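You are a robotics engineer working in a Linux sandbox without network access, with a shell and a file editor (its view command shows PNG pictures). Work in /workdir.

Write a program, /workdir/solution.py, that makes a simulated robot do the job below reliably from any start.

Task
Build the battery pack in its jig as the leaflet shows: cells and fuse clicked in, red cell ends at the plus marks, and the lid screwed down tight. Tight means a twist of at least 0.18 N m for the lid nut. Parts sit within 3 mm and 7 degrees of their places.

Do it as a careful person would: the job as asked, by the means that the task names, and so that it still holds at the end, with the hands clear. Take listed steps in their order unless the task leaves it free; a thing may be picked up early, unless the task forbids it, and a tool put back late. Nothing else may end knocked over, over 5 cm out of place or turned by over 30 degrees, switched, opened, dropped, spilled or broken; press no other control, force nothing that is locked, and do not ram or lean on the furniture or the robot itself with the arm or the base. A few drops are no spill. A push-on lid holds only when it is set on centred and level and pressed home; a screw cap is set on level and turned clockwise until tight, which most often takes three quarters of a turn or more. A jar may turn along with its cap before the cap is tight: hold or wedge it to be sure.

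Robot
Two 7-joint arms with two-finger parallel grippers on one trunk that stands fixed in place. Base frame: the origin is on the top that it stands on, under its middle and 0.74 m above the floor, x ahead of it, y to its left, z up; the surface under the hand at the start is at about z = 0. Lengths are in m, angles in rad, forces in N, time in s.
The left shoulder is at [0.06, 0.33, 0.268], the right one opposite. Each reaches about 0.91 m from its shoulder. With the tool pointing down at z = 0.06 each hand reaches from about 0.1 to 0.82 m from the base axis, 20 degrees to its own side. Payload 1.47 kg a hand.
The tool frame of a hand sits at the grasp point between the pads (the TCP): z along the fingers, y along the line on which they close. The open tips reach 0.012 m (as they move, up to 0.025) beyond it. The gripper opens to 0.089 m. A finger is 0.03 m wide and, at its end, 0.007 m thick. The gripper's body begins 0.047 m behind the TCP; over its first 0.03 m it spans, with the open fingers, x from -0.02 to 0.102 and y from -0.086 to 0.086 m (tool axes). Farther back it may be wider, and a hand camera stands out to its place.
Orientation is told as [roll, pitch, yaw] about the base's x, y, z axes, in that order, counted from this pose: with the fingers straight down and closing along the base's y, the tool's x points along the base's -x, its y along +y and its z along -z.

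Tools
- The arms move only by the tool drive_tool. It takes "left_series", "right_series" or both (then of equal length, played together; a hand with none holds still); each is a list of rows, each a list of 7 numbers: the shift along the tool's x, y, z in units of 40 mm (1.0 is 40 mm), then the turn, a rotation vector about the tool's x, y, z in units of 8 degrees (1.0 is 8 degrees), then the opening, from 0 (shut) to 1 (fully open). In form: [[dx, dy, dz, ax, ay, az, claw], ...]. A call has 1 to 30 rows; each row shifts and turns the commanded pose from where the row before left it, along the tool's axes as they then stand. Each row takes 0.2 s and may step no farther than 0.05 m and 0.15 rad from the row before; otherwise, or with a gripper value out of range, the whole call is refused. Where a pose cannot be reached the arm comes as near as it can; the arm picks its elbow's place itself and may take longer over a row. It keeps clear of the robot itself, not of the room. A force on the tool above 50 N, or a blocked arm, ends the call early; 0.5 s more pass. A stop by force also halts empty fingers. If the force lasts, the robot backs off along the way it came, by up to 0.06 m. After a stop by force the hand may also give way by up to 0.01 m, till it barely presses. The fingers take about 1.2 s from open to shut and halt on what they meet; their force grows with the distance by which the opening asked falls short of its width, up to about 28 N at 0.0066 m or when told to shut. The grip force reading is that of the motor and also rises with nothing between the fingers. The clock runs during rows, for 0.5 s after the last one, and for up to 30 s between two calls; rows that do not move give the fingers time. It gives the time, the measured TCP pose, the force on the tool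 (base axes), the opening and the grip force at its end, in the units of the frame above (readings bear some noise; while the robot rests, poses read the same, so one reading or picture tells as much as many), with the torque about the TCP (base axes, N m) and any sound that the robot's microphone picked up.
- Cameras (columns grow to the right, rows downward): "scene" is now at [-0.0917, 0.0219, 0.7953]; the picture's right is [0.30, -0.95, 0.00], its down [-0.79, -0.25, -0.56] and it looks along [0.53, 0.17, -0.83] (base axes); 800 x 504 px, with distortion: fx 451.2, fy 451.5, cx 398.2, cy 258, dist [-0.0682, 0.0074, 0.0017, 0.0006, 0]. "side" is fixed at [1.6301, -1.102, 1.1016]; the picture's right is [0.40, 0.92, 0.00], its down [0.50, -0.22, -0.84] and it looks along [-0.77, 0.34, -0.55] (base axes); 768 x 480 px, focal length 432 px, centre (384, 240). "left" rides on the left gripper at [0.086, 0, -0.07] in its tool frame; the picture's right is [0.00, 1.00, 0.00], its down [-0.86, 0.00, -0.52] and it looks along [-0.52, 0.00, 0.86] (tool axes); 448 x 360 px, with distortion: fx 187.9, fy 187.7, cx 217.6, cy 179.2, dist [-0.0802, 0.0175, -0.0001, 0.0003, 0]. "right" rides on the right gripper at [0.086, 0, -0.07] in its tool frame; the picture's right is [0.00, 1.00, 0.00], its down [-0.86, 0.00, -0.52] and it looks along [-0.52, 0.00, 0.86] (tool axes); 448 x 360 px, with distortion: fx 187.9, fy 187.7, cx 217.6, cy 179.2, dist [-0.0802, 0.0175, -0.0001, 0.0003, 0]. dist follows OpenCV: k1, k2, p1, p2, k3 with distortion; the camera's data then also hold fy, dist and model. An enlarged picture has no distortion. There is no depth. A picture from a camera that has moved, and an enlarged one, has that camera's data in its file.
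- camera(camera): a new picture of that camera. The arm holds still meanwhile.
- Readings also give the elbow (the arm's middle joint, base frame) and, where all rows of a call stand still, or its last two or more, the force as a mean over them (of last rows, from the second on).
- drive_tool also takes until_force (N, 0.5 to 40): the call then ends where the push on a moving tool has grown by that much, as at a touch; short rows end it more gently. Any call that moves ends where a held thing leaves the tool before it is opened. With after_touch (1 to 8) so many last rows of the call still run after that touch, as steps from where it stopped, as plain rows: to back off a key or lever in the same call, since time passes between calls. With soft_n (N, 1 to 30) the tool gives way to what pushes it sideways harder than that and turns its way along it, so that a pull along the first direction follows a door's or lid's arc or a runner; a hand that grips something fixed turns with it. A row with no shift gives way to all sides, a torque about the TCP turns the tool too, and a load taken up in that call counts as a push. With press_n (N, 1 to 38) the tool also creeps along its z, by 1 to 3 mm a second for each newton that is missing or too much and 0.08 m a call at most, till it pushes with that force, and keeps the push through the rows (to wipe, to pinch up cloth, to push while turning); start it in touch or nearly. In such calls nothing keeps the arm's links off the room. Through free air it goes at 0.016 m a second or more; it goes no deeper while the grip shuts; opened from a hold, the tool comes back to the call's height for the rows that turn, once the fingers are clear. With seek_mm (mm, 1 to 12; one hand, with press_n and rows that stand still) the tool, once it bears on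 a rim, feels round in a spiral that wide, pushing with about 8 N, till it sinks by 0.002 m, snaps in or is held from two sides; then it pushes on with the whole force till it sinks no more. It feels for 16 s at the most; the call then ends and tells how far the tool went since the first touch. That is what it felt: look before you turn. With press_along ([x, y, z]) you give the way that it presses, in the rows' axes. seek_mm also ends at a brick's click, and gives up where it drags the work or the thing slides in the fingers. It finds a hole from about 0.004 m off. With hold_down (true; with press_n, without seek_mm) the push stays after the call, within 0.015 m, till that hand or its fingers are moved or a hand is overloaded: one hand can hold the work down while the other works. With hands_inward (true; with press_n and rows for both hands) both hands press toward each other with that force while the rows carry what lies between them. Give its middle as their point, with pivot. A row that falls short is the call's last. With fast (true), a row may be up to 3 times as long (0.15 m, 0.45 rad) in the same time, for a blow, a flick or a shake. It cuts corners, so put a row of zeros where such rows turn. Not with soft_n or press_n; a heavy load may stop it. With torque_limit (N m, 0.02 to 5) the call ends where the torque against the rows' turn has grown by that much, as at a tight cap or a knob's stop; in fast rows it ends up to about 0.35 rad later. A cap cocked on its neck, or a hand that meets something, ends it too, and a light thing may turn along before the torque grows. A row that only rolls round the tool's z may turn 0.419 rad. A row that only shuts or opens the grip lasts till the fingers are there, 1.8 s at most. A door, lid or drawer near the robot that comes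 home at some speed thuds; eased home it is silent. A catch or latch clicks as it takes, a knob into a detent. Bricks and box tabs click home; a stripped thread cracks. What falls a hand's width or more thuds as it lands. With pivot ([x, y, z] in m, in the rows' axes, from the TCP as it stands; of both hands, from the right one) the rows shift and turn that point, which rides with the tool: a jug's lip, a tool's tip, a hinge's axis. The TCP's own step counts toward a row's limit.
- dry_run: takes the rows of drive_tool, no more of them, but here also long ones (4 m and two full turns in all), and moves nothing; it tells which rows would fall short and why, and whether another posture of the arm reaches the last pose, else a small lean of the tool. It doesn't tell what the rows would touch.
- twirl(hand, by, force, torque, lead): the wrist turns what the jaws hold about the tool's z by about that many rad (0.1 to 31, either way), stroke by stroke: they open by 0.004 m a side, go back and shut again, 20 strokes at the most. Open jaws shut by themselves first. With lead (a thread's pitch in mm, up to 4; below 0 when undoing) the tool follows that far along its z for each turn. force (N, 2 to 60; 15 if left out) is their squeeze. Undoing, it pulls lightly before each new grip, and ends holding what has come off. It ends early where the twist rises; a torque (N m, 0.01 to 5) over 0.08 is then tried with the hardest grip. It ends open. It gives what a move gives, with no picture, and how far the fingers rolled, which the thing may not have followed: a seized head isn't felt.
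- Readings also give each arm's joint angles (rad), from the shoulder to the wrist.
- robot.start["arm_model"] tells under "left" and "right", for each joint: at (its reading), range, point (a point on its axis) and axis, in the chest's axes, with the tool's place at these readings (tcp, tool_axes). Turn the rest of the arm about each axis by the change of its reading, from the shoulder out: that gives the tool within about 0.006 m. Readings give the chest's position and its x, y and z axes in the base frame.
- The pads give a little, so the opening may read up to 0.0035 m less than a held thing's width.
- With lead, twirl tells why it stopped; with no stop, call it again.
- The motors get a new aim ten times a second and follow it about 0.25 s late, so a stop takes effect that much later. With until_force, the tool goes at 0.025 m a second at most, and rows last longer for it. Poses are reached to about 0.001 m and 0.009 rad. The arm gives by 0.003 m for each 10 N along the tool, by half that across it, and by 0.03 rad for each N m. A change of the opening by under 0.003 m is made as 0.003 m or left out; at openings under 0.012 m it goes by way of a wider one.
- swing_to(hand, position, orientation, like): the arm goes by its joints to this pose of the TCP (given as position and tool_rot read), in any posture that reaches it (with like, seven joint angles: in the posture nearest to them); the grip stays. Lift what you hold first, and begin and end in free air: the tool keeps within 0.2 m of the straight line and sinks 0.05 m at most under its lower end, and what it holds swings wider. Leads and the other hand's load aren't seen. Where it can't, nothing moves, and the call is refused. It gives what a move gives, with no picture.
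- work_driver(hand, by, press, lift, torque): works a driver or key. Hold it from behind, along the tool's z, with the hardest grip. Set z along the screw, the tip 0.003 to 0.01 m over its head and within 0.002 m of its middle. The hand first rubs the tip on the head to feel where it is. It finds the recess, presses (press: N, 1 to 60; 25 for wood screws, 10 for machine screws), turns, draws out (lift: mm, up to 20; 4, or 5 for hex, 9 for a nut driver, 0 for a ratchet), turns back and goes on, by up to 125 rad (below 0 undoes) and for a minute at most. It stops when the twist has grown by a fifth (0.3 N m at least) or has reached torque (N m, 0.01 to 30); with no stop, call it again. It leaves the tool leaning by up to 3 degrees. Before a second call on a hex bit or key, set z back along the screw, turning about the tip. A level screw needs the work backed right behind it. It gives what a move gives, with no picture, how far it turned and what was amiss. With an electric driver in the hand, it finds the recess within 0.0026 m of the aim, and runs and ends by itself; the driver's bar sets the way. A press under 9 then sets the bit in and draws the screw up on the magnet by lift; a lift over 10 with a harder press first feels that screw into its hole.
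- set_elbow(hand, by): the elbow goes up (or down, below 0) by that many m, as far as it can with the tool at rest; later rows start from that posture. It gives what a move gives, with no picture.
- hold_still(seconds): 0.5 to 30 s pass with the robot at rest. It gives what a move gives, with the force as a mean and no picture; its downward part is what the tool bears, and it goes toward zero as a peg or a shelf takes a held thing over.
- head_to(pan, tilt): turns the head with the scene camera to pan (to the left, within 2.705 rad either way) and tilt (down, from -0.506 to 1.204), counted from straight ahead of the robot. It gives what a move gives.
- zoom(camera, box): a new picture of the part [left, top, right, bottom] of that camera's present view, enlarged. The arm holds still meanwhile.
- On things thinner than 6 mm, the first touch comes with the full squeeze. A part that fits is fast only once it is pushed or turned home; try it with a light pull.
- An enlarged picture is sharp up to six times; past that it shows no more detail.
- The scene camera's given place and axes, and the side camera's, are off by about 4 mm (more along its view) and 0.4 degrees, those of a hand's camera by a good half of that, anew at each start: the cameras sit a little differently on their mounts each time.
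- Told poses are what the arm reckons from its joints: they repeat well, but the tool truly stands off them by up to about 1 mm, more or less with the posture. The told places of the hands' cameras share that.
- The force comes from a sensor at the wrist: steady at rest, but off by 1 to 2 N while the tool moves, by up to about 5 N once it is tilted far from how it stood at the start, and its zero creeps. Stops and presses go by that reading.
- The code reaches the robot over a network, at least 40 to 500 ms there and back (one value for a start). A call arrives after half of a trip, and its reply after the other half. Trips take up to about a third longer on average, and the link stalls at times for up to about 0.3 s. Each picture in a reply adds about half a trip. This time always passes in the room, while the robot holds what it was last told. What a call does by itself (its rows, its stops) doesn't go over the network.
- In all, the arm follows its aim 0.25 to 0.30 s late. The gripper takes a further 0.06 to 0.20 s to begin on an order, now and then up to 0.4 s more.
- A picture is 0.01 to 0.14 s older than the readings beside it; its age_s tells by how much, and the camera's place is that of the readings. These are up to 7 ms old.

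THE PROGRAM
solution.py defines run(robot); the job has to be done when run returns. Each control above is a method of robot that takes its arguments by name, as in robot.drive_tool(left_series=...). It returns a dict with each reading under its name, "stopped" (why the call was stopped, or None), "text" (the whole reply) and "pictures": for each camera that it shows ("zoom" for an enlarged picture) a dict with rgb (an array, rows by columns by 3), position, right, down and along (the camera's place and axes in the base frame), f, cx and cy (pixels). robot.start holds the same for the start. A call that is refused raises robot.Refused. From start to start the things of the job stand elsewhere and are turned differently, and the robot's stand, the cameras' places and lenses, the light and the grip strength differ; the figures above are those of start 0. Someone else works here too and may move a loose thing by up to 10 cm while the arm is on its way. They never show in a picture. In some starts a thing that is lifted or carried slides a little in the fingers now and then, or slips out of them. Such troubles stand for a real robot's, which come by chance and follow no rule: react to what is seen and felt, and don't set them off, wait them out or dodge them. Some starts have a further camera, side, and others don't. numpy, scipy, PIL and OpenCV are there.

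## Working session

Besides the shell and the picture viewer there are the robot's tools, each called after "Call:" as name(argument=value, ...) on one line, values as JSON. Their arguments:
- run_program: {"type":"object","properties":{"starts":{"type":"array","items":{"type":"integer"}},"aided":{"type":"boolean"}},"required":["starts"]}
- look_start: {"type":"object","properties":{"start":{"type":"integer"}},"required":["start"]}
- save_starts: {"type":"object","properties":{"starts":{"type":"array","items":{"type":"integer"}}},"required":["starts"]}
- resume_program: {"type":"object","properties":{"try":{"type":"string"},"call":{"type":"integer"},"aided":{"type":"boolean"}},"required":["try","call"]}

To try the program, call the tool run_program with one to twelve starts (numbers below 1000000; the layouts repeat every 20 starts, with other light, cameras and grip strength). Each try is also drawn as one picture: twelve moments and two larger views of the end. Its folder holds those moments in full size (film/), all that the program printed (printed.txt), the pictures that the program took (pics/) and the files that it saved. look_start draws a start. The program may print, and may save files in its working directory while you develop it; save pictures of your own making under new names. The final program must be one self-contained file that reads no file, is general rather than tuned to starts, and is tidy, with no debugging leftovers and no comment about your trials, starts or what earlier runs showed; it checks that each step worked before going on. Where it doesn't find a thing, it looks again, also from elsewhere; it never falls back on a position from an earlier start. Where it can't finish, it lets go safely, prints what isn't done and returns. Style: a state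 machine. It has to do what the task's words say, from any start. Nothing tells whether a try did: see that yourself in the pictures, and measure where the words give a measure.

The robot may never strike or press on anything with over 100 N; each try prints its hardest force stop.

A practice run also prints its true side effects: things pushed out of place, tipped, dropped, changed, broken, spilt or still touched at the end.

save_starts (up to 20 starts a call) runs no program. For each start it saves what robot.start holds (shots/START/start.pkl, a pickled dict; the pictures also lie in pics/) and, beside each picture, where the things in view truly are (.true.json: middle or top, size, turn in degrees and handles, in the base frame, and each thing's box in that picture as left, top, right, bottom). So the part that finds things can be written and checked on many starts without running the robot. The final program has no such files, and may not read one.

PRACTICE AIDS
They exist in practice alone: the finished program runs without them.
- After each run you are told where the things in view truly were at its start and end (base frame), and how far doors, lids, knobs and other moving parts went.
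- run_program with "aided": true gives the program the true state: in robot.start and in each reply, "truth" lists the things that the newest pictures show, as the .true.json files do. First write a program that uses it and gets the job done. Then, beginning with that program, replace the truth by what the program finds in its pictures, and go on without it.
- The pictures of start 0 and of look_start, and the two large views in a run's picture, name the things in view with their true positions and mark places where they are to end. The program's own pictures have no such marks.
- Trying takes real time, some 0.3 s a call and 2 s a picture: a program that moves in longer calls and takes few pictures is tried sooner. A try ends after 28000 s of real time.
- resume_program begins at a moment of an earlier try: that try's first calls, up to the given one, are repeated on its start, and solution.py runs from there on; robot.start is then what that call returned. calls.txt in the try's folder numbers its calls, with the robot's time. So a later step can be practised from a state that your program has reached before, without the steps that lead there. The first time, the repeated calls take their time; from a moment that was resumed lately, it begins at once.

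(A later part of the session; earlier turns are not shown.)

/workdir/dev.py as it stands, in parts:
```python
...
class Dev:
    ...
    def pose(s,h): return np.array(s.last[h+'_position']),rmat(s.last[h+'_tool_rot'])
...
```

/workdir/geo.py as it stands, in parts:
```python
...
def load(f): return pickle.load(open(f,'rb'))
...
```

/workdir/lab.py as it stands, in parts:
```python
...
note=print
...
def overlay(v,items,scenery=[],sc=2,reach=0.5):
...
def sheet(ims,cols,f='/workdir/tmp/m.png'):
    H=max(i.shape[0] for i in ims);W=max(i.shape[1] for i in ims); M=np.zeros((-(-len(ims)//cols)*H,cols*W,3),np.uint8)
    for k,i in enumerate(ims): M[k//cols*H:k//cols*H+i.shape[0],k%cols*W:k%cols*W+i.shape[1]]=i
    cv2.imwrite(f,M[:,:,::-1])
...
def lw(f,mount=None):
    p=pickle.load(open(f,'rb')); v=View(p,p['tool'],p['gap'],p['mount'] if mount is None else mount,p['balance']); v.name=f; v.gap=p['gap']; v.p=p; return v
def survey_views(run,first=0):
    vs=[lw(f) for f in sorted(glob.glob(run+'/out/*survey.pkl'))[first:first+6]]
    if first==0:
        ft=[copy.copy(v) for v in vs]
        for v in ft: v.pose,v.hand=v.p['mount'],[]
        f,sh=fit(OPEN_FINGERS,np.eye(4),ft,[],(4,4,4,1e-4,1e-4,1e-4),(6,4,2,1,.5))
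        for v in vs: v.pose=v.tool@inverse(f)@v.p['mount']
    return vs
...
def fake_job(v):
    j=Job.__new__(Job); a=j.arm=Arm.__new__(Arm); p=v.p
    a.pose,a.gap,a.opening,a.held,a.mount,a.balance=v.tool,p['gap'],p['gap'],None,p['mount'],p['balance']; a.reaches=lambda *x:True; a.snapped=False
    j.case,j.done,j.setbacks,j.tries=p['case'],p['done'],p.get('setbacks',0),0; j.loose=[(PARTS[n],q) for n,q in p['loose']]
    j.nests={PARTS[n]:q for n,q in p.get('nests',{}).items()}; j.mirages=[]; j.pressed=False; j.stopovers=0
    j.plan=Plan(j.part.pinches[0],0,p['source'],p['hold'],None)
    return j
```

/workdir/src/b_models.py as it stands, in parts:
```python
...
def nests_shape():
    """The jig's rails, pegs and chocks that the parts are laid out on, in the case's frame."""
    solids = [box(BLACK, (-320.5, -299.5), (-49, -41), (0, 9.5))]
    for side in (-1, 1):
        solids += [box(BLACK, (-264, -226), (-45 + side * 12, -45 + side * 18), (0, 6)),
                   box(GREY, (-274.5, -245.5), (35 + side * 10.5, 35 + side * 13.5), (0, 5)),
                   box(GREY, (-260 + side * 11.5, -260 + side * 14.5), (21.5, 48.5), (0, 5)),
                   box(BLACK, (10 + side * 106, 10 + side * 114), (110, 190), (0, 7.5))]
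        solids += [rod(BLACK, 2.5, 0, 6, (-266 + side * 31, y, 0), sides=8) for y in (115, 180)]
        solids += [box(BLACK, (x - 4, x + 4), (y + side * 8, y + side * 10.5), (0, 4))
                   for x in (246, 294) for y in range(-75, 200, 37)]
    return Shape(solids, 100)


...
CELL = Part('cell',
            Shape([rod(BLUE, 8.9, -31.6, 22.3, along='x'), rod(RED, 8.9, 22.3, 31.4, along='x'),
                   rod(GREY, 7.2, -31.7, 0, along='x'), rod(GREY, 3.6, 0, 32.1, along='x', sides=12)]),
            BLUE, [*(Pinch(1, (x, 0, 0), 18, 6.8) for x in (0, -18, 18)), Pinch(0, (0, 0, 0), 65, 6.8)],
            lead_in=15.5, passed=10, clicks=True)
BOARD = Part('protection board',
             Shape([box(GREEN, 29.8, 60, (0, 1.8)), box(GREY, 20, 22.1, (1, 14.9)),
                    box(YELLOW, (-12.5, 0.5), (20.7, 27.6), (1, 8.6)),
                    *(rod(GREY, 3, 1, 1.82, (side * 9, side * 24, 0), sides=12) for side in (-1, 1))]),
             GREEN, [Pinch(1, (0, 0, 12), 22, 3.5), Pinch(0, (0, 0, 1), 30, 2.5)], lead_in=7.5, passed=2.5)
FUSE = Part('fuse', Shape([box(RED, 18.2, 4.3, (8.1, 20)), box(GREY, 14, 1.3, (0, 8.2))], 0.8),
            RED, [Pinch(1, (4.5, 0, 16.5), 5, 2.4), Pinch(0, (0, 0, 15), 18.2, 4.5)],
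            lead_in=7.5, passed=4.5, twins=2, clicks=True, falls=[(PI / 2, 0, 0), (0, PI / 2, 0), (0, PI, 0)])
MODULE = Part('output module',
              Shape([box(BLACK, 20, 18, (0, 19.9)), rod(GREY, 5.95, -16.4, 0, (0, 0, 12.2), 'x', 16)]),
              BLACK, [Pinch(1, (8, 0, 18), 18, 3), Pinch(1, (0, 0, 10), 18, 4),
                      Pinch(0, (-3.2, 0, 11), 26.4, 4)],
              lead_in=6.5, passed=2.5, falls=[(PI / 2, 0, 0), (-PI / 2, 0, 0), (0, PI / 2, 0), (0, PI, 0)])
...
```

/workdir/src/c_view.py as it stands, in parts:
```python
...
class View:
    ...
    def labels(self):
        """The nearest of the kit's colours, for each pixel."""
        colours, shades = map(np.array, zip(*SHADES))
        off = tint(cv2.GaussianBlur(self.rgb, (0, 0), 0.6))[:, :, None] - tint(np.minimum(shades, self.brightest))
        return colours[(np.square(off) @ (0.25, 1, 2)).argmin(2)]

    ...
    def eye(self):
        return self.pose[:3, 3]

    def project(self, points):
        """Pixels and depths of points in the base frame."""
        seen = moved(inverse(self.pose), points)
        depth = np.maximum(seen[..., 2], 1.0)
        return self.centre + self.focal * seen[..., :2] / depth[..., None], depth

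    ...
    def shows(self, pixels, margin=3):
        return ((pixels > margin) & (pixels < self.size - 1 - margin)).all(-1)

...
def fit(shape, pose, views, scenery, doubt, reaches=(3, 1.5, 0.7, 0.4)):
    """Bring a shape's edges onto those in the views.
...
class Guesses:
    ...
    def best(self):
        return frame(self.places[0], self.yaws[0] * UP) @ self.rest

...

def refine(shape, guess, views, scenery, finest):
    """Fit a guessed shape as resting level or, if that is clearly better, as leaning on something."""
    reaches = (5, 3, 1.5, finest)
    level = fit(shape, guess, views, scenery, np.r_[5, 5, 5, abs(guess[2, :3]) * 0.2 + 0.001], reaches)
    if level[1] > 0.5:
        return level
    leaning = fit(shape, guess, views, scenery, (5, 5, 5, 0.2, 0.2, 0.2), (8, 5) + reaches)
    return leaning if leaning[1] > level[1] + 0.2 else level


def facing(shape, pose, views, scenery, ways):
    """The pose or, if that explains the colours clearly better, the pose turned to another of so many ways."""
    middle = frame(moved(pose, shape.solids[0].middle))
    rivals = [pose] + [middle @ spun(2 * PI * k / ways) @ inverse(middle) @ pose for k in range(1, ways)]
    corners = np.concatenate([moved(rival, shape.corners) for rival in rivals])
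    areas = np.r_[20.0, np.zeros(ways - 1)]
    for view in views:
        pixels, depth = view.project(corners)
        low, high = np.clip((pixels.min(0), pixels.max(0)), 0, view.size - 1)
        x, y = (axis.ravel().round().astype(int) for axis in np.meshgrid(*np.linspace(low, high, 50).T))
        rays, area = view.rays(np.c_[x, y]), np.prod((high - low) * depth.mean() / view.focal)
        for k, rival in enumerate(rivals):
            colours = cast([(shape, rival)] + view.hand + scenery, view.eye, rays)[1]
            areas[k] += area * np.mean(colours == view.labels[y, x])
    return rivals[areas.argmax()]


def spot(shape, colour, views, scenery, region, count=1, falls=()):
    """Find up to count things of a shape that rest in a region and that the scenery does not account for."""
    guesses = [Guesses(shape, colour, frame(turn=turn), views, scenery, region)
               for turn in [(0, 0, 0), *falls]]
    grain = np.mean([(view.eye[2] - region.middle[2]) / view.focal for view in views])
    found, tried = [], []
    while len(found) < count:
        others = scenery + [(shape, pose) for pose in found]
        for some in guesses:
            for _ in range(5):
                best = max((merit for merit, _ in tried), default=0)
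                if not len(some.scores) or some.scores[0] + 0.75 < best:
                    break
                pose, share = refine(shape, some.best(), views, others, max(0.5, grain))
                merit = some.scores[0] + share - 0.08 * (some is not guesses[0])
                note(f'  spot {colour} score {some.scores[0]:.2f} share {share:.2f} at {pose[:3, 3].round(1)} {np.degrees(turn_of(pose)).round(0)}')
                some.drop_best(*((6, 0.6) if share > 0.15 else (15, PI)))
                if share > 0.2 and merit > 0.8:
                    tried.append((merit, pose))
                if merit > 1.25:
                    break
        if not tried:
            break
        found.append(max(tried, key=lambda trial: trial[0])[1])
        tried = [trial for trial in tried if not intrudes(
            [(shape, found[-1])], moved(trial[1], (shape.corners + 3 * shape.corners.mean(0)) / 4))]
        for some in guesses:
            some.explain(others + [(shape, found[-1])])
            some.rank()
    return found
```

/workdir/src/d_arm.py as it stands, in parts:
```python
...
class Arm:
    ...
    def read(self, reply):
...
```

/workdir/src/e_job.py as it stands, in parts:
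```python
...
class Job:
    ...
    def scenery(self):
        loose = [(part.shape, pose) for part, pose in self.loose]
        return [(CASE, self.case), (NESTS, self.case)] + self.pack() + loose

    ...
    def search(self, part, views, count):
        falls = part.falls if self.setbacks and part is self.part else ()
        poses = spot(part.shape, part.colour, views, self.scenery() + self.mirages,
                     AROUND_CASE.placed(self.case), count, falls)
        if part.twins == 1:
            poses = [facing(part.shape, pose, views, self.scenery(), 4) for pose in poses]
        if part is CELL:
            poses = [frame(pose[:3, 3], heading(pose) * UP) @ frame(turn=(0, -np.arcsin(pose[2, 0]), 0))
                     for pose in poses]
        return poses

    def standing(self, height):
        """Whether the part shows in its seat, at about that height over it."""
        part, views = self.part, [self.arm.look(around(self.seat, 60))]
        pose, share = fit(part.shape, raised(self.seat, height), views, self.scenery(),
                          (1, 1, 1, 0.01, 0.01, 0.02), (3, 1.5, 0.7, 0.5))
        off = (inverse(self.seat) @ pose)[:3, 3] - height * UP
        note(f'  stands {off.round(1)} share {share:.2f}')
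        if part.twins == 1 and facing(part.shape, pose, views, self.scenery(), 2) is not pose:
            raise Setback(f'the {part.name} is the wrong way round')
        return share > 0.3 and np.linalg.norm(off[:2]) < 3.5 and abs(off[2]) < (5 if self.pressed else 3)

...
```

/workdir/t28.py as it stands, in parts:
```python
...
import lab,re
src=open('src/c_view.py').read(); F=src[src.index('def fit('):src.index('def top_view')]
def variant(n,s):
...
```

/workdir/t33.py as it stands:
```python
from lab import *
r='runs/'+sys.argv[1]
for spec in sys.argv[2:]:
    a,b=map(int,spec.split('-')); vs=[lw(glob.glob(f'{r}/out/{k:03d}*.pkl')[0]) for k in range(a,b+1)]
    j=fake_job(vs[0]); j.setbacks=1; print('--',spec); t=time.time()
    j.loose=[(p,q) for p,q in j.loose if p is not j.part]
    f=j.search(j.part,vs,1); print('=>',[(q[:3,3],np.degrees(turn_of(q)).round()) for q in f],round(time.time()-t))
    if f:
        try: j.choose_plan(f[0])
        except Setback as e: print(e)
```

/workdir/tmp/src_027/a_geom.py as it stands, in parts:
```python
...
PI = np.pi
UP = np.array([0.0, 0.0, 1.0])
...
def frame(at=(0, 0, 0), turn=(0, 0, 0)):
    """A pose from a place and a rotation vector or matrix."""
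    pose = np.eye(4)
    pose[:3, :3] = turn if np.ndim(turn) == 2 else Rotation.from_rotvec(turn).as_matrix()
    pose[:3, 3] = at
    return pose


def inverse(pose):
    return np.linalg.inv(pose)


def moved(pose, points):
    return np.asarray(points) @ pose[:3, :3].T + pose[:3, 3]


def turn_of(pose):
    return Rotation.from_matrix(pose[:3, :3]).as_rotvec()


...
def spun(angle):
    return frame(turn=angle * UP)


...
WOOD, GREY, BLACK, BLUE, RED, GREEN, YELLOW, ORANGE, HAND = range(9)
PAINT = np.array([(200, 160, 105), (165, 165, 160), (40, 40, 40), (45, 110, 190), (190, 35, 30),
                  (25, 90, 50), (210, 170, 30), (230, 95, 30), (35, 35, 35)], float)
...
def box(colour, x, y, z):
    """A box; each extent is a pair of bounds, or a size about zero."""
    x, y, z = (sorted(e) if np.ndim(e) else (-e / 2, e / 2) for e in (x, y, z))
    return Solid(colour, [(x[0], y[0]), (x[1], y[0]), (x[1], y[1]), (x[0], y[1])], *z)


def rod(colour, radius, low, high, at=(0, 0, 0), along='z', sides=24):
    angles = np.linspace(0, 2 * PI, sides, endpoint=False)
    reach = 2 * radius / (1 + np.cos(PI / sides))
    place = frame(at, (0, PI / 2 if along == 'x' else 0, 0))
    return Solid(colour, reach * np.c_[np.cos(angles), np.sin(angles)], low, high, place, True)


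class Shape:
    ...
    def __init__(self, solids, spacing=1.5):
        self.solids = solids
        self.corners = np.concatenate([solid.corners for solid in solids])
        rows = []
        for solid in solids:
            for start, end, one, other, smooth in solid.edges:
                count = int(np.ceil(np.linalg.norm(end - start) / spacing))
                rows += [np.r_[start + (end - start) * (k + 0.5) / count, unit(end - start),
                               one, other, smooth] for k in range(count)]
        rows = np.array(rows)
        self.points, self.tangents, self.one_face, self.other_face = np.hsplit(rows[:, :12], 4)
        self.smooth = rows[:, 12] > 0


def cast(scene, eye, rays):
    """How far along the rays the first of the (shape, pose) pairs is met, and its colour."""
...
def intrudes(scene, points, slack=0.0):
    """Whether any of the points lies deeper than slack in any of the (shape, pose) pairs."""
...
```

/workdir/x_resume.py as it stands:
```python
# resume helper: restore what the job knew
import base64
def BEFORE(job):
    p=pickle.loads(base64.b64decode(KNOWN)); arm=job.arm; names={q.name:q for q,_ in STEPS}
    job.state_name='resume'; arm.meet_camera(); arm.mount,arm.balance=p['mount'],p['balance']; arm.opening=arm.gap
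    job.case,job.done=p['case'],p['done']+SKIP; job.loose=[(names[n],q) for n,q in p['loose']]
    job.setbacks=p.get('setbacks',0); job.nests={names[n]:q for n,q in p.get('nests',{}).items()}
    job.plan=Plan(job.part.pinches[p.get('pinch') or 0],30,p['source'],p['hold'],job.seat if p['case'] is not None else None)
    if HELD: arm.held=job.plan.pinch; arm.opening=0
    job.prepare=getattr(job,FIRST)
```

```bash
cd /workdir && cat > t34.py <<'E'
from lab import *
r='runs/033_start10'; ims=[]
def area(shape,rivals,views,scenery):
    corners=np.concatenate([moved(q,shape.corners) for q in rivals]); A=np.zeros(len(rivals))
    for view in views:
        pixels,depth=view.project(corners); low,high=np.clip((pixels.min(0),pixels.max(0)),0,view.size-1)
        x,y=(a.ravel().round().astype(int) for a in np.meshgrid(*np.linspace(low,high,50).T))
        rays,ar=view.rays(np.c_[x,y]),np.prod((high-low)*depth.mean()/view.focal)
        for k,q in enumerate(rivals): A[k]+=ar*np.mean(cast([(shape,q)]+view.hand+scenery,view.eye,rays)[1]==view.labels[y,x])
    return (A-A[0]).round()
for (a,b),at in (((2,7),(181,125,17.5)),((8,9),(181,124,17.5)),((17,18),(324,172,31)),((26,27),(324,172,31)),((34,35),(324,172,31))):
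    vs=[lw(glob.glob(f'{r}/out/{k:03d}*.pkl')[0]) for k in range(a,b+1)]; j=fake_job(vs[0]); j.loose=[(p,q) for p,q in j.loose if p is not FUSE]
    R=[frame(at,(0,0,y))@frame(turn=(0,-PI/2,0))@frame((0,0,-14)) for y in (0,PI)]
    F=[refine(FUSE.shape,q,vs,j.scenery(),0.5 if b-a==1 else 1) for q in R]
    print(a,[(q[:3,3],round(s,2)) for q,s in F],area(FUSE.shape,[q for q,s in F],vs,j.scenery()))
    if b-a==1:
        for v in vs:
            im=overlay(v,[(FUSE.shape,F[0][0])],j.scenery(),sc=1); lab=np.r_[PAINT][v.labels].astype(np.uint8); ims+= [im[60:330,120:380],lab[60:330,120:380]]
sheet(ims,4)
E
python3 t34.py
```

```text
2 [(array([195.05, 122.87,  17.65]), np.float64(0.42)), (array([166.91, 126.22,  17.93]), np.float64(0.42))] [  0. -34.]
8 [(array([196.32, 122.89,  18.39]), np.float64(0.61)), (array([167.04, 124.  ,  16.  ]), np.float64(0.35))] [ 0. -2.]
17 [(array([338.14, 171.09,  31.63]), np.float64(0.74)), (array([309.96, 172.04,  31.4 ]), np.float64(0.68))] [  0. -17.]
26 [(array([339.11, 171.17,  31.7 ]), np.float64(0.71)), (array([310.16, 171.53,  30.67]), np.float64(0.65))] [ 0. -8.]
34 [(array([338.96, 171.13,  31.63]), np.float64(0.72)), (array([310.08, 170.45,  30.47]), np.float64(0.51))] [  0. -22.]
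```

View /workdir/tmp/m.png

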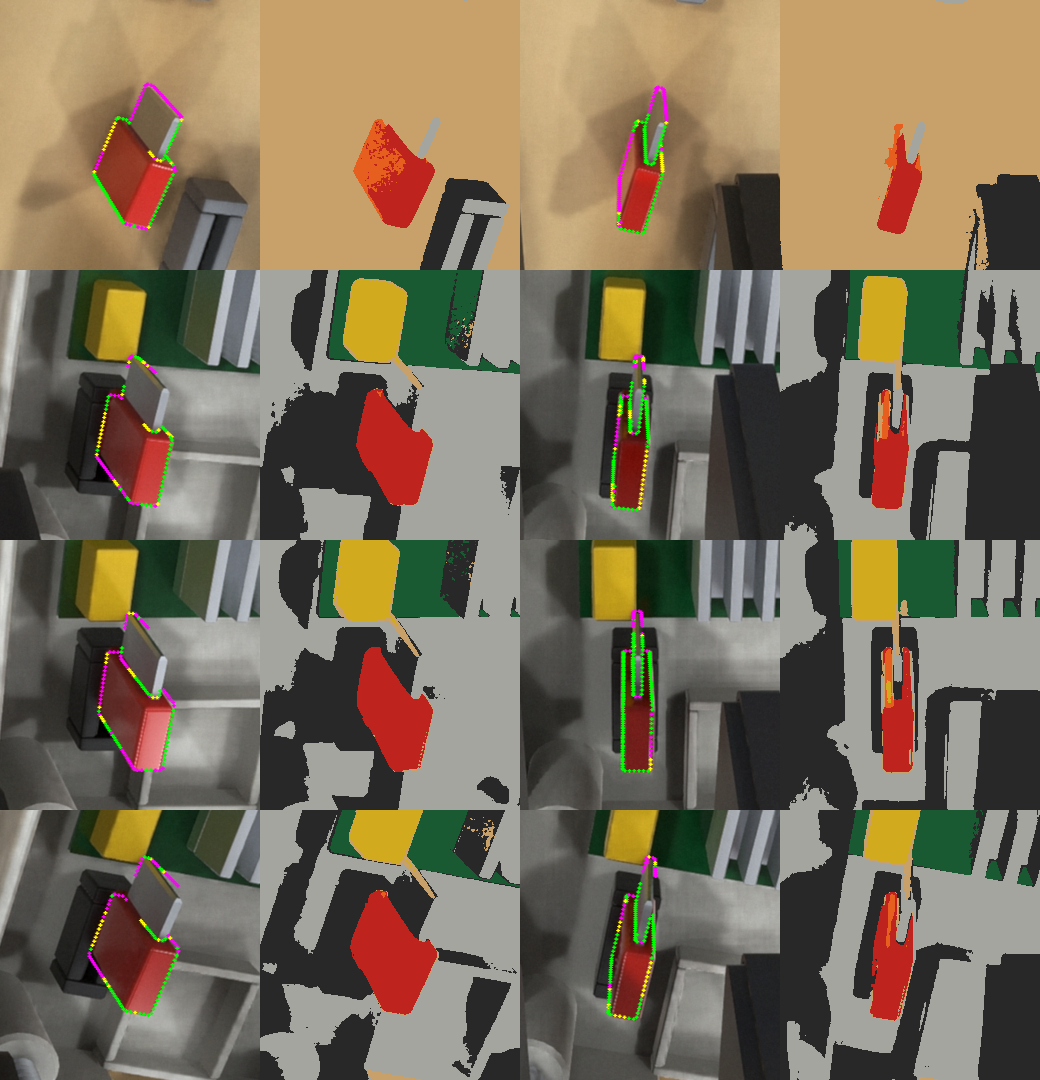

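```bash
cd /workdir && python3 - <<'E'
def sub(p,a,b):
    s=open(p).read(); assert s.count(a)==1,(p,a,s.count(a)); open(p,'w').write(s.replace(a,b))
E_='src/e_job.py'
s=open('src/c_view.py').read()
i,j=s.index('def facing('),s.index('def spot(')
s=s[:i]+s[j:]+'''

def likeness(shape, rivals, views, scenery):
    """For each of some rival poses, the share of the pixels round them whose colour it explains."""
    corners = np.concatenate([moved(rival, shape.corners) for rival in rivals])
    shares = []
    for view in views:
        pixels = view.project(corners)[0]
        if view.shows(pixels.mean(0)):
            low, high = np.clip((pixels.min(0), pixels.max(0)), 0, view.size - 1)
            x, y = np.reshape(np.meshgrid(*np.linspace(low, high, 50).T), (2, -1)).round().astype(int)
            drawn = [cast([(shape, rival)] + view.hand + scenery, view.eye, view.rays(np.c_[x, y]))[1]
                     for rival in rivals]
            shares.append(np.mean(drawn == view.labels[y, x], axis=1))
    return np.sum(shares, axis=0) / len(shares) if shares else np.zeros(len(rivals))


def likeliest(shape, pose, views, scenery, falls):
    """Of a pose and the other ways to rest there that look much like it, the one that suits the views best."""
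    middle = shape.solids[0].middle
    level = pose[:3, abs(pose[2, :2]).argmin()]
    place = frame(moved(pose, middle), np.arctan2(level[1], level[0]) * UP)
    rivals = [place @ spun(k * PI / 2) @ frame(turn=turn) @ frame(-middle)
              for turn in [(0, 0, 0), *falls] for k in range(4)]
    rivals = [pose] + [rival for rival in rivals if np.linalg.norm(turn_of(inverse(pose) @ rival)) > 0.8]
    shares = likeness(shape, rivals, views, scenery)
    fits = [refine(shape, rival, views, scenery) for rival, share in zip(rivals, shares)
            if share > shares.max() - 0.05]
    rivals, edges = map(np.array, zip(*fits))
    merits = edges + 6 * likeness(shape, rivals, views, scenery) + 0.05 * (rivals[:, 2, 2] > 0.7)
    note('  rivals', *[f'{np.degrees(turn_of(rivals[k])).round()} {edges[k]:.2f} {merits[k] - merits.max():.2f};' for k in np.argsort(-merits)[:3]])
    return rivals[merits.argmax()]
'''
s=s.replace('''def refine(shape, guess, views, scenery, finest):
    """Fit a guessed shape as resting level or, if that is clearly better, as leaning on something."""
    reaches = (5, 3, 1.5, finest)
''','''def refine(shape, guess, views, scenery):
    """Fit a guessed shape as resting level or, if that is clearly better, as leaning on something."""
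    grain = np.mean([(view.eye[2] - guess[2, 3]) / view.focal for view in views])
    reaches = (5, 3, 1.5, max(0.5, grain))
''').replace("    grain = np.mean([(view.eye[2] - region.middle[2]) / view.focal for view in views])\n","").replace("refine(shape, some.best(), views, others, max(0.5, grain))","refine(shape, some.best(), views, others)")
open('src/c_view.py','w').write(s)
sub(E_,"""        if part.twins == 1:
            poses = [facing(part.shape, pose, views, self.scenery(), 4) for pose in poses]
""","""        if part is MODULE or falls:
            poses = [likeliest(part.shape, pose, views, self.scenery(), falls) for pose in poses]
""")
sub(E_,"""        if part.twins == 1 and facing(part.shape, pose, views, self.scenery(), 2) is not pose:
            raise""","""        if part.twins == 1 and likeness(part.shape, [pose, pose @ spun(PI)], views, self.scenery()).argmax():
            raise""")
E
python3 t33.py 033_start10 2-7 8-9 17-18 26-27 34-35 | grep -v spot| cut -c1-150
cat > t30.py <<'E'
from lab import *
import lab
lab.note=lambda *a: print('   ',*a) if 'rivals' in a[0] else 0
for r in sorted(glob.glob('runs/027_*')+glob.glob('runs/029_*')):
    vs=[lw(f) for f in sorted(glob.glob(f'{r}/out/*_s11_approach.pkl'))[:2]]; j=fake_job(vs[0]); j.setbacks=int(sys.argv[1]); t=time.time()
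    q=j.search(MODULE,vs,1)[0]; out=[]
    for step,part in ((2,CELL),(9,BOARD),(11,MODULE)):
        v=lw(sorted(glob.glob(f'{r}/out/*_s{step}_verify.pkl'))[0]); j=fake_job(v)
        p,sh=fit(part.shape,j.seat,[v],j.scenery(),(1,1,1,.01,.01,.02),(3,1.5,.7,.5))
        out.append(-np.diff(likeness(part.shape,[p,p@spun(PI)],[v],j.scenery()))[0].round(3))
    print(r[5:],q[:3,3],np.degrees(turn_of(q)).round(),*out,round(time.time()-t,1))
E
python3 t30.py 1
```

```text
-- 2-7
  rivals [-122.   11.  122.] 0.49 0.00; [-0. 90.  0.] 0.53 -0.07; [ 0. -0.  7.] 0.35 -0.24;
=> [(array([195.02, 122.95,  17.44]), array([-122.,   11.,  122.]))] 5
  plan to [320. 172.  13.] pinch 0 open 17 hold [-25.2   0.    8.4] z [ 0.4  -0.07 -0.91] [-0.91 -0.   -0.41]
-- 8-9
  rivals [-123.    8.  123.] 0.62 0.00; [ 3. 90. -3.] 0.41 -0.25; [0. 0. 4.] 0.20 -0.77;
=> [(array([196.35, 122.89,  18.42]), array([-123.,    8.,  123.]))] 1
  plan to [320. 173.  14.] pinch 0 open 12 hold [-25.2   0.    8.4] z [ 0.4  -0.05 -0.91] [-0.91 -0.   -0.41]
-- 17-18
  rivals [-126.    2.  126.] 0.74 0.00; [ 1. 90. -1.] 0.67 -0.23; [ -0.  -0. 178.] 0.54 -0.82;
=> [(array([338.15, 171.09,  31.64]), array([-126.,    2.,  126.]))] 1
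  plan to [166. 106.  10.] pinch 0 open 8.5 hold [-1.3  0.  13.3] z [ 0.78 -0.03 -0.62] [ 0.62  0.01 -0.78]
-- 26-27
  rivals [ -0.  -0. 179.] 0.72 0.00; [ 0. -0. -1.] 0.72 0.00; [ 2. 90. -2.] 0.77 -0.03;
=> [(array([321.63, 171.35,  10.79]), array([ -0.,  -0., 179.]))] 2
there is no room to take the fuse
-- 34-35
  rivals [-126.    2.  126.] 0.72 0.00; [-2. 90.  2.] 0.57 -0.24; [-0. -0. -1.] 0.59 -0.37;
=> [(array([338.96, 171.15,  31.63]), array([-126.,    2.,  126.]))] 2
  plan to [166. 106.  10.] pinch 0 open 17 hold [-1.3  0.  13.3] z [ 0.78 -0.02 -0.62] [ 0.62  0.01 -0.78]
      rivals [ 0. -0.  0.] 0.67 0.00; [90.  0.  0.] 0.55 -0.17; [-90.   0.  -0.] 0.53 -0.24;
027_start10 [217.23 185.81   9.35] [ 0. -0.  0.] 0.257 0.09 0.156 2.6
      rivals [-0. -0.  0.] 0.68 0.00; [90.  0.  0.] 0.62 -0.12; [-90.  -0.   0.] 0.60 -0.14;
027_start11 [217.54 185.74   9.64] [-0. -0.  0.] 0.256 0.09 0.149 2.6
      rivals [0. 0. 0.] 0.71 0.00; [-180.   -1.   -0.] 0.66 -0.15; [-90.  -1.   1.] 0.48 -0.27;
027_start12 [217.52 185.21   9.5 ] [0. 0. 0.] 0.232 0.086 -0.055 4.3
      rivals [0. 0. 0.] 0.66 0.00; [180.   0.   0.] 0.56 -0.25; [90. -0. -0.] 0.44 -0.38;
027_start13 [216.68 185.54   8.21] [0. 0. 0.] 0.26 0.09 0.128 2.9
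      rivals [-0. -0.  0.] 0.65 0.00; [180.   1.   0.] 0.57 -0.23; [90. -1. -1.] 0.45 -0.27;
027_start14 [217.79 185.25  10.53] [-0. -0.  0.] 0.262 0.09 0.122 3.4
      rivals [ 0. -0.  0.] 0.67 0.00; [-180.    0.   -0.] 0.60 -0.25; [-90.  -0.   0.] 0.44 -0.47;
027_start15 [217.04 185.24   9.61] [ 0. -0.  0.] 0.26 0.088 0.128 3.3
      rivals [-0. -0.  0.] 0.67 0.00; [180.   0.   0.] 0.61 -0.14; [90. -1. -1.] 0.48 -0.25;
027_start8 [217.59 185.11  10.45] [-0. -0.  0.] 0.241 0.088 -0.084 3.8
      rivals [ 0.  0. -0.] 0.67 0.00; [-180.    0.   -0.] 0.62 -0.24; [90. -1. -1.] 0.54 -0.37;
027_start9 [216.85 185.14   9.91] [ 0.  0. -0.] 0.242 0.092 0.124 2.5
      rivals [0. 0. 0.] 0.69 0.00; [90.  0.  0.] 0.56 -0.24; [-90.  -0.   0.] 0.54 -0.24;
029_start10 [216.92 185.51   9.31] [0. 0. 0.] 0.254 0.095 0.134 2.4
      rivals [0. 0. 0.] 0.65 0.00; [-180.   -0.   -0.] 0.58 -0.18; [90.  0.  0.] 0.53 -0.18;
029_start12 [217.42 185.12   9.63] [0. 0. 0.] 0.234 0.087 0.109 4.6
      rivals [ 0.  0. -0.] 0.65 0.00; [90. -1. -1.] 0.53 -0.21; [-180.    1.   -0.] 0.58 -0.26;
029_start16 [217.58 184.28   9.1 ] [ 0.  0. -0.] 0.258 0.096 0.151 2.8
      rivals [ 0. -0.  0.] 0.68 0.00; [90. -0. -0.] 0.58 -0.18; [-90.   0.  -0.] 0.57 -0.21;
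029_start18 [217.5  185.7    9.81] [ 0. -0.  0.] 0.242 0.083 0.129 2.7
      rivals [-0. -0. -0.] 0.71 0.00; [180.  -0.   0.] 0.65 -0.15; [90. -0. -0.] 0.45 -0.29;
029_start8 [216.99 186.35  10.13] [-0. -0. -0.] 0.254 0.102 0.126 5.2
```

```bash
cd /workdir && python3 - <<'E'
import json,glob
seen={}
for f in sorted(glob.glob('shots/[01]/**/*.true.json',recursive=True)):
    d=json.load(open(f))
    for t in (d if isinstance(d,list) else d.get('things',d)):
        n=t.get('name',t.get('what'))
        if n not in seen: seen[n]=1; print({k:v for k,v in t.items() if k!='box'})
E
cat > t35.py <<'E'
from lab import *
vs=survey_views('runs/029_start10'); ims=[]
for v in (vs[0],vs[5]):
    im=np.clip(v.rgb,0,255).astype(np.uint8).copy(); im=cv2.resize(im,None,fx=1.5,fy=1.5)
    for x in list(range(130,200,20))+list(range(770,860,20)):
        for y in (30,50,70,330,350,370):
            p=(v.project(np.array([[x,y,8.3]]))[0][0]*1.5).round().astype(int); cv2.circle(im,tuple(map(int,p)),2,(255,0,255),-1)
    ims.append(im)
sheet(ims,2)
E
python3 t35.py
```

```text
{'name': 'protection board', 'centre': [0.232, 0.105, 0.023], 'size': [0.03, 0.06, 0.015], 'yaw': 180.0, 'tilt': 0, 'foot_top_z': [0.015, 0.03]}
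{'name': 'output module', 'centre': [0.213, 0.185, 0.019], 'size': [0.027, 0.018, 0.021], 'yaw': -180.0, 'tilt': 0, 'foot_top_z': [0.008, 0.029]}
{'name': 'battery case lid', 'centre': [0.487, 0.3, 0.031], 'size': [0.372, 0.092, 0.03], 'yaw': -180.0, 'tilt': 0, 'foot_top_z': [0.016, 0.046]}
{'name': 'pack cell', 'centre': [0.747, 0.334, 0.017], 'size': [0.018, 0.065, 0.018], 'yaw': -90.0, 'tilt': 3, 'foot_top_z': [0.008, 0.027]}
{'name': 'pack fuse', 'centre': [0.167, 0.105, 0.02], 'size': [0.019, 0.005, 0.02], 'yaw': -180.0, 'tilt': 0, 'foot_top_z': [0.01, 0.03]}
{'name': 'lid nut', 'centre': [0.242, 0.33, 0.016], 'size': [0.026, 0.026, 0.015], 'yaw': -180.0, 'tilt': 0, 'foot_top_z': [0.008, 0.023]}
{'name': 'battery pack leaflet', 'centre': [0.514, -0.098, 0.133], 'size': [0.42, 0.193, 0.265], 'yaw': -174.0, 'tilt': 0, 'foot_top_z': [0.0, 0.265]}
```

View /workdir/tmp/m.png

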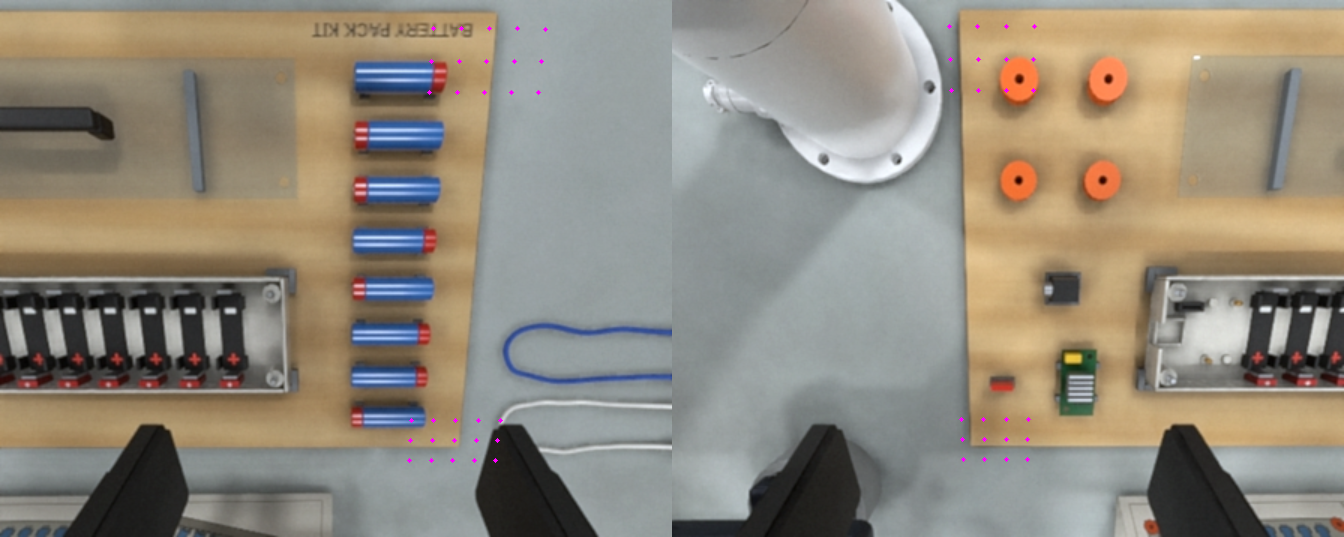

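```bash
cd /workdir && python3 - <<'E'
def sub(p,a,b):
    s=open(p).read(); assert s.count(a)==1,(p,a,s.count(a)); open(p,'w').write(s.replace(a,b))
C='src/c_view.py'; B='src/b_models.py'
sub('src/a_geom.py',"""        rows = []
        for solid in solids:""","""        self.core = (solids[0].corners + solids[0].middle) / 2
        rows = []
        for solid in solids:""")
sub(C,"if share > 0.2 and merit > 0.8:\n                    tried.append((merit, pose))\n                if merit > 1.25:\n                    break",
"if share > 0.2 and merit > 0.8 and not intrudes(others, moved(pose, shape.core)):\n                    tried.append((merit, pose))\n                    if merit > 1.25:\n                        break")
sub(C,"""        tried = [trial for trial in tried if not intrudes(
            [(shape, found[-1])], moved(trial[1], (shape.corners + 3 * shape.corners.mean(0)) / 4))]
""","""        tried = [trial for trial in tried if not intrudes([(shape, found[-1])], moved(trial[1], shape.core))]
""")
sub(C,"    merits = edges + 6","    merits = edges + 6")
sub(B,'''    """The jig's rails, pegs and chocks that the parts are laid out on, in the case's frame."""
    solids = [box(''','''    """The jig with the rails, pegs and chocks that the parts are laid out on, in the case's frame."""
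    solids = [box(WOOD, (-340, 337), (-106, 231), (-12, -2.5)), box(''')
sub(B,"""        solids += [rod(BLACK, 2.5""","""        solids += [box(GREY, (side * 172, side * 193), (y * 47, y * 53), (0, 7)) for y in (-1, 1)]
        solids += [rod(BLACK, 2.5""")
E
python3 t33.py 033_start10 2-7 8-9 26-27 43-44 52-53 60-61 | grep -v spot| cut -c1-150;  python3 t14.py 029_start16 | cut -c1-100
```

```text
-- 2-7
  rivals [-122.   11.  122.] 0.49 0.00; [-0. 90.  0.] 0.53 -0.07; [ 0. -0.  7.] 0.35 -0.22;
=> [(array([195.02, 122.95,  17.44]), array([-122.,   11.,  122.]))] 5
  plan to [320. 172.  13.] pinch 0 open 17 hold [-25.2   0.    8.4] z [ 0.4  -0.07 -0.91] [-0.91 -0.   -0.41]
-- 8-9
  rivals [-123.    8.  123.] 0.62 0.00; [ 3. 90. -3.] 0.41 -0.25; [0. 0. 4.] 0.23 -0.68;
=> [(array([196.35, 122.89,  18.42]), array([-123.,    8.,  123.]))] 1
  plan to [320. 173.  14.] pinch 0 open 12 hold [-25.2   0.    8.4] z [ 0.4  -0.05 -0.91] [-0.91 -0.   -0.41]
-- 26-27
  rivals [-131.    1.  123.] 0.77 0.00; [ 1. 90. -1.] 0.67 -0.22; [-0. -0. -1.] 0.55 -1.08;
=> [(array([339.28, 171.2 ,  32.57]), array([-131.,    1.,  123.]))] 2
  plan to [166. 106.  10.] pinch 0 open 8.5 hold [-4.2  0.  14.3] z [ 0.91 -0.01 -0.41] [ 0.47  0.01 -0.88]
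-- 43-44
  rivals [-127.    0.  127.] 0.58 0.00; [ -8.  11. 172.] 0.56 -0.09; [-7. -6. -7.] 0.56 -0.09;
=> [(array([329.87, 181.13,  21.42]), array([-127.,    0.,  127.]))] 2
there is no room to take the fuse
-- 52-53
  rivals [-34.  11.   6.] 0.61 0.00; [ -3. 107. 143.] 0.70 -0.02; [107.  -1.   3.] 0.58 -0.05;
=> [(array([314.27, 179.23,   7.07]), array([-34.,  11.,   6.]))] 3
there is no room to take the fuse
-- 60-61
  rivals [   0. -109. -143.] 0.69 0.00; [90. -0. -0.] 0.46 -0.32;
=> [(array([315.82, 173.79,  13.98]), array([   0., -109., -143.]))] 3
there is no room to take the fuse
029_start16
  spot 4 score 0.81 share 0.49 at [477.7 149.6  10. ] [-0.  0. -0.]
  cells 8 [17.17 17.81 17.12 17.94 17.93 16.92 16.74 17.16]
  spot 5 score 0.75 share 0.54 at [232.9 105.6  15.8] [ 0.  0. -0.]
  spot 7 score 0.80 share 0.62 at [244.1 330.2   8.7] [ -0.   0. -77.]
  spot 7 score 0.78 share 0.55 at [243.7 265.4   8.8] [  0.  -0. 173.]
  spot 7 score 0.78 share 0.61 at [181.9 330.7   8.3] [   0.   -0. -169.]
  spot 7 score 0.78 share 0.67 at [181.6 265.8   8.3] [   0.    0. -169.]
  spot 2 score 0.95 share 0.55 at [488.6 299.5  18.5] [  -0.    0. -180.]
  spot 2 score 0.83 share 0.37 at [218.2 185.3   9.8] [ 0. -0. -1.]
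  spot 2 score 0.71 share 0.24 at [220.6 186.3   0.1] [ -0.   0. 115.]
  spot 2 score 0.70 share 0.17 at [219.  186.1   9.3] [   0.   -0. -169.]
  spot 2 score 0.69 share 0.19 at [220.9 186.    8.4] [-0.  0. 43.]
  spot 2 score 0.66 share 0.32 at [217.6 187.3   9.4] [-0. -0. 20.]
  spot 4 score 0.91 share 0.66 at [168.1 106.3  12.1] [-0.  0.  3.]
30.095752954483032
```

```bash
cd /workdir && ls && wc -l src/*.py && cat build.py && cat hook.py && cat x_drop.py && cat mkres.py
```

```text
__pycache__
build.py
collect.py
dev.py
geo.py
hook.py
lab.py
lg.sh
mech.py
mech2.py
mkres.py
mont.py
parts_dev.py
pics
rep.py
runs
shots
solution.py
src
src_old
start0
t1.py
t10.py
t11.py
t12.py
t13.py
t14.py
t15.py
t16.py
t17.py
t18.py
t19.py
t2.py
t20.py
t21.py
t22.py
t23.py
t24.py
t25.py
t26.py
t27.py
t28.py
t29.py
t3.py
t30.py
t31.py
t32.py
t33.py
t34.py
t35.py
t4.py
t5.py
t6.py
t7.py
t8.py
t9.py
tmp
x_drop.py
x_empty.py
x_ins.py
x_nests.py
x_resume.py
x_seek.py
  179 src/a_geom.py
  160 src/b_models.py
  329 src/c_view.py
  206 src/d_arm.py
  526 src/e_job.py
 1400 total
import glob,sys
src=''.join(open(f).read() for f in sorted(glob.glob('/workdir/src/*.py')))
opt=dict(STOP_AT=99,MAX_REC=99,STOP_STATE=None,BEFORE=None,AFTER=None); extra=''
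for a in sys.argv[1:]:
    if a.endswith('.py'): extra+='\n'+open(a).read()
    else: k,v=a.split('='); opt[k]=eval(v)
src+='\nSTATES="prepare survey approach pick set_down carry align gauge click_in insert retry release press tighten verify recover finish give_up".split()\n'+''.join(f'{k}={v!r}\n' for k,v in opt.items())+open('/workdir/hook.py').read()+extra
open('/workdir/solution.py','w').write(src); compile(src,'s','exec'); print(len(src.split('\n')),'lines')


# ---- development hook
import os, pickle, time, traceback
_log = []
def note(*a):
    if not os.path.exists('log.txt'): open('log.txt', 'w')
    with open('log.txt', 'a') as f: print(*a, file=f)
_look = Arm.look
_n = [0]; _rec = [0]
_job = [None]
def _saved_look(self, points):
    v = _look(self, points)
    os.makedirs('out', exist_ok=True)
    j = _job[0]
    name = f'out/{_n[0]:03d}_s{j.done + 1}_{j.state_name}'; _n[0] += 1
    pickle.dump(dict(rgb=np.round(v.rgb / self.balance).astype(np.uint8), f=v.focal, cx=v.centre[0], cy=v.centre[1], tool=v.tool, gap=self.gap,
                     mount=self.mount, balance=self.balance, case=j.case, done=j.done, hold=j.plan and j.plan.hold, source=j.plan and j.plan.source, setbacks=j.setbacks, pinch=j.plan and j.part.pinches.count(j.plan.pinch) and j.part.pinches.index(j.plan.pinch), nests={p.name: q for p, q in j.nests.items()}, loose=[(p.name, q) for p, q in j.loose]), open(name + '.pkl', 'wb'))
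    cv2.imwrite(name + '.jpg', np.clip(v.rgb, 0, 255)[:, :, ::-1].astype(np.uint8), [1, 92])
    return v
Arm.look = _saved_look
for _name in [k for k in STATES if hasattr(Job, k)]:
    def _wrap(f, name):
        def g(self):
            _job[0] = self; self.state_name = name
            if name in ('survey', 'approach', 'recover'): note(f'[{name} step {self.done + 1} t={_clock[0]:.0f} call {_calls[0]}]')
            _rec[0] += name == 'recover'
            if _rec[0] > MAX_REC or self.done >= STOP_AT or (name == STOP_STATE): print('dev stop'); return None
            try: return f(self)
            except Exception as e:
                note('  !!', name, repr(e)[:200], f'call {_calls[0]}', self.arm.pose[:3, 3].round(0)); raise
        return g
    setattr(Job, _name, _wrap(getattr(Job, _name), _name))
_clock = [0]; _calls = [0]
class _Counted:
    def __init__(s, r): s._r = r
    def __getattr__(s, k):
        v = getattr(s._r, k)
        if k in ('start', 'Refused'): return v
        def g(**kw):
            _calls[0] += 1; out = v(**kw); _clock[0] = out.get('clock', _clock[0])
            h = [x for x in out['text'].split('\n') if x.startswith('heard') and x != 'heard: snap']
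            if h: note('  ', h)
            return out
        return g
def run(robot):
    job = Job(_Counted(robot)); _job[0] = job
    if BEFORE: BEFORE(job)
    job.run()
    if AFTER: AFTER(job)
    print('clock', _clock[0], 'calls', _calls[0], 'pictures', _n[0])
# dev: let go of the part on its way, to practise the recovery
_carry = Job.carry
def _dropping(self):
    todo = DROPS.get(self.done + 1)
    if not todo: return _carry(self)
    share = todo.pop(0); arm = self.arm; self.rise()
    path = [max(p, self.over(p), key=lambda one: one[2, 3]) for p in path_between(arm.pose, self.over(self.home), 28)]
    k = max(1, int(round(share * len(path)))); rows = arm.rows(path[:k + 1] + path[min(k, len(path) - 1):][:1])
    arm.opening = arm.gap + 6
    for r in rows[k - 1:]: r[6] = float(arm.opening / FULL_GAP)
    arm.read(self.robot.drive_tool(left_series=rows[-30:])); arm.held = None; self.setbacks = self.stopovers = 0
    note('  !! DROP', share, arm.pose[:3, 3].round(0))
    raise Setback('dropped on purpose')
Job.carry = _dropping
# usage: mkres.py pkl FIRST SKIP HELD -> tmp/res.py
import sys,pickle,base64
p=pickle.load(open(sys.argv[1],'rb')); p.pop('rgb')
open('/workdir/tmp/res.py','w').write(f"KNOWN={base64.b64encode(pickle.dumps(p))!r}\nFIRST={sys.argv[2]!r}\nSKIP={sys.argv[3]}\nHELD={sys.argv[4]}\n"+open('/workdir/x_resume.py').read())
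```

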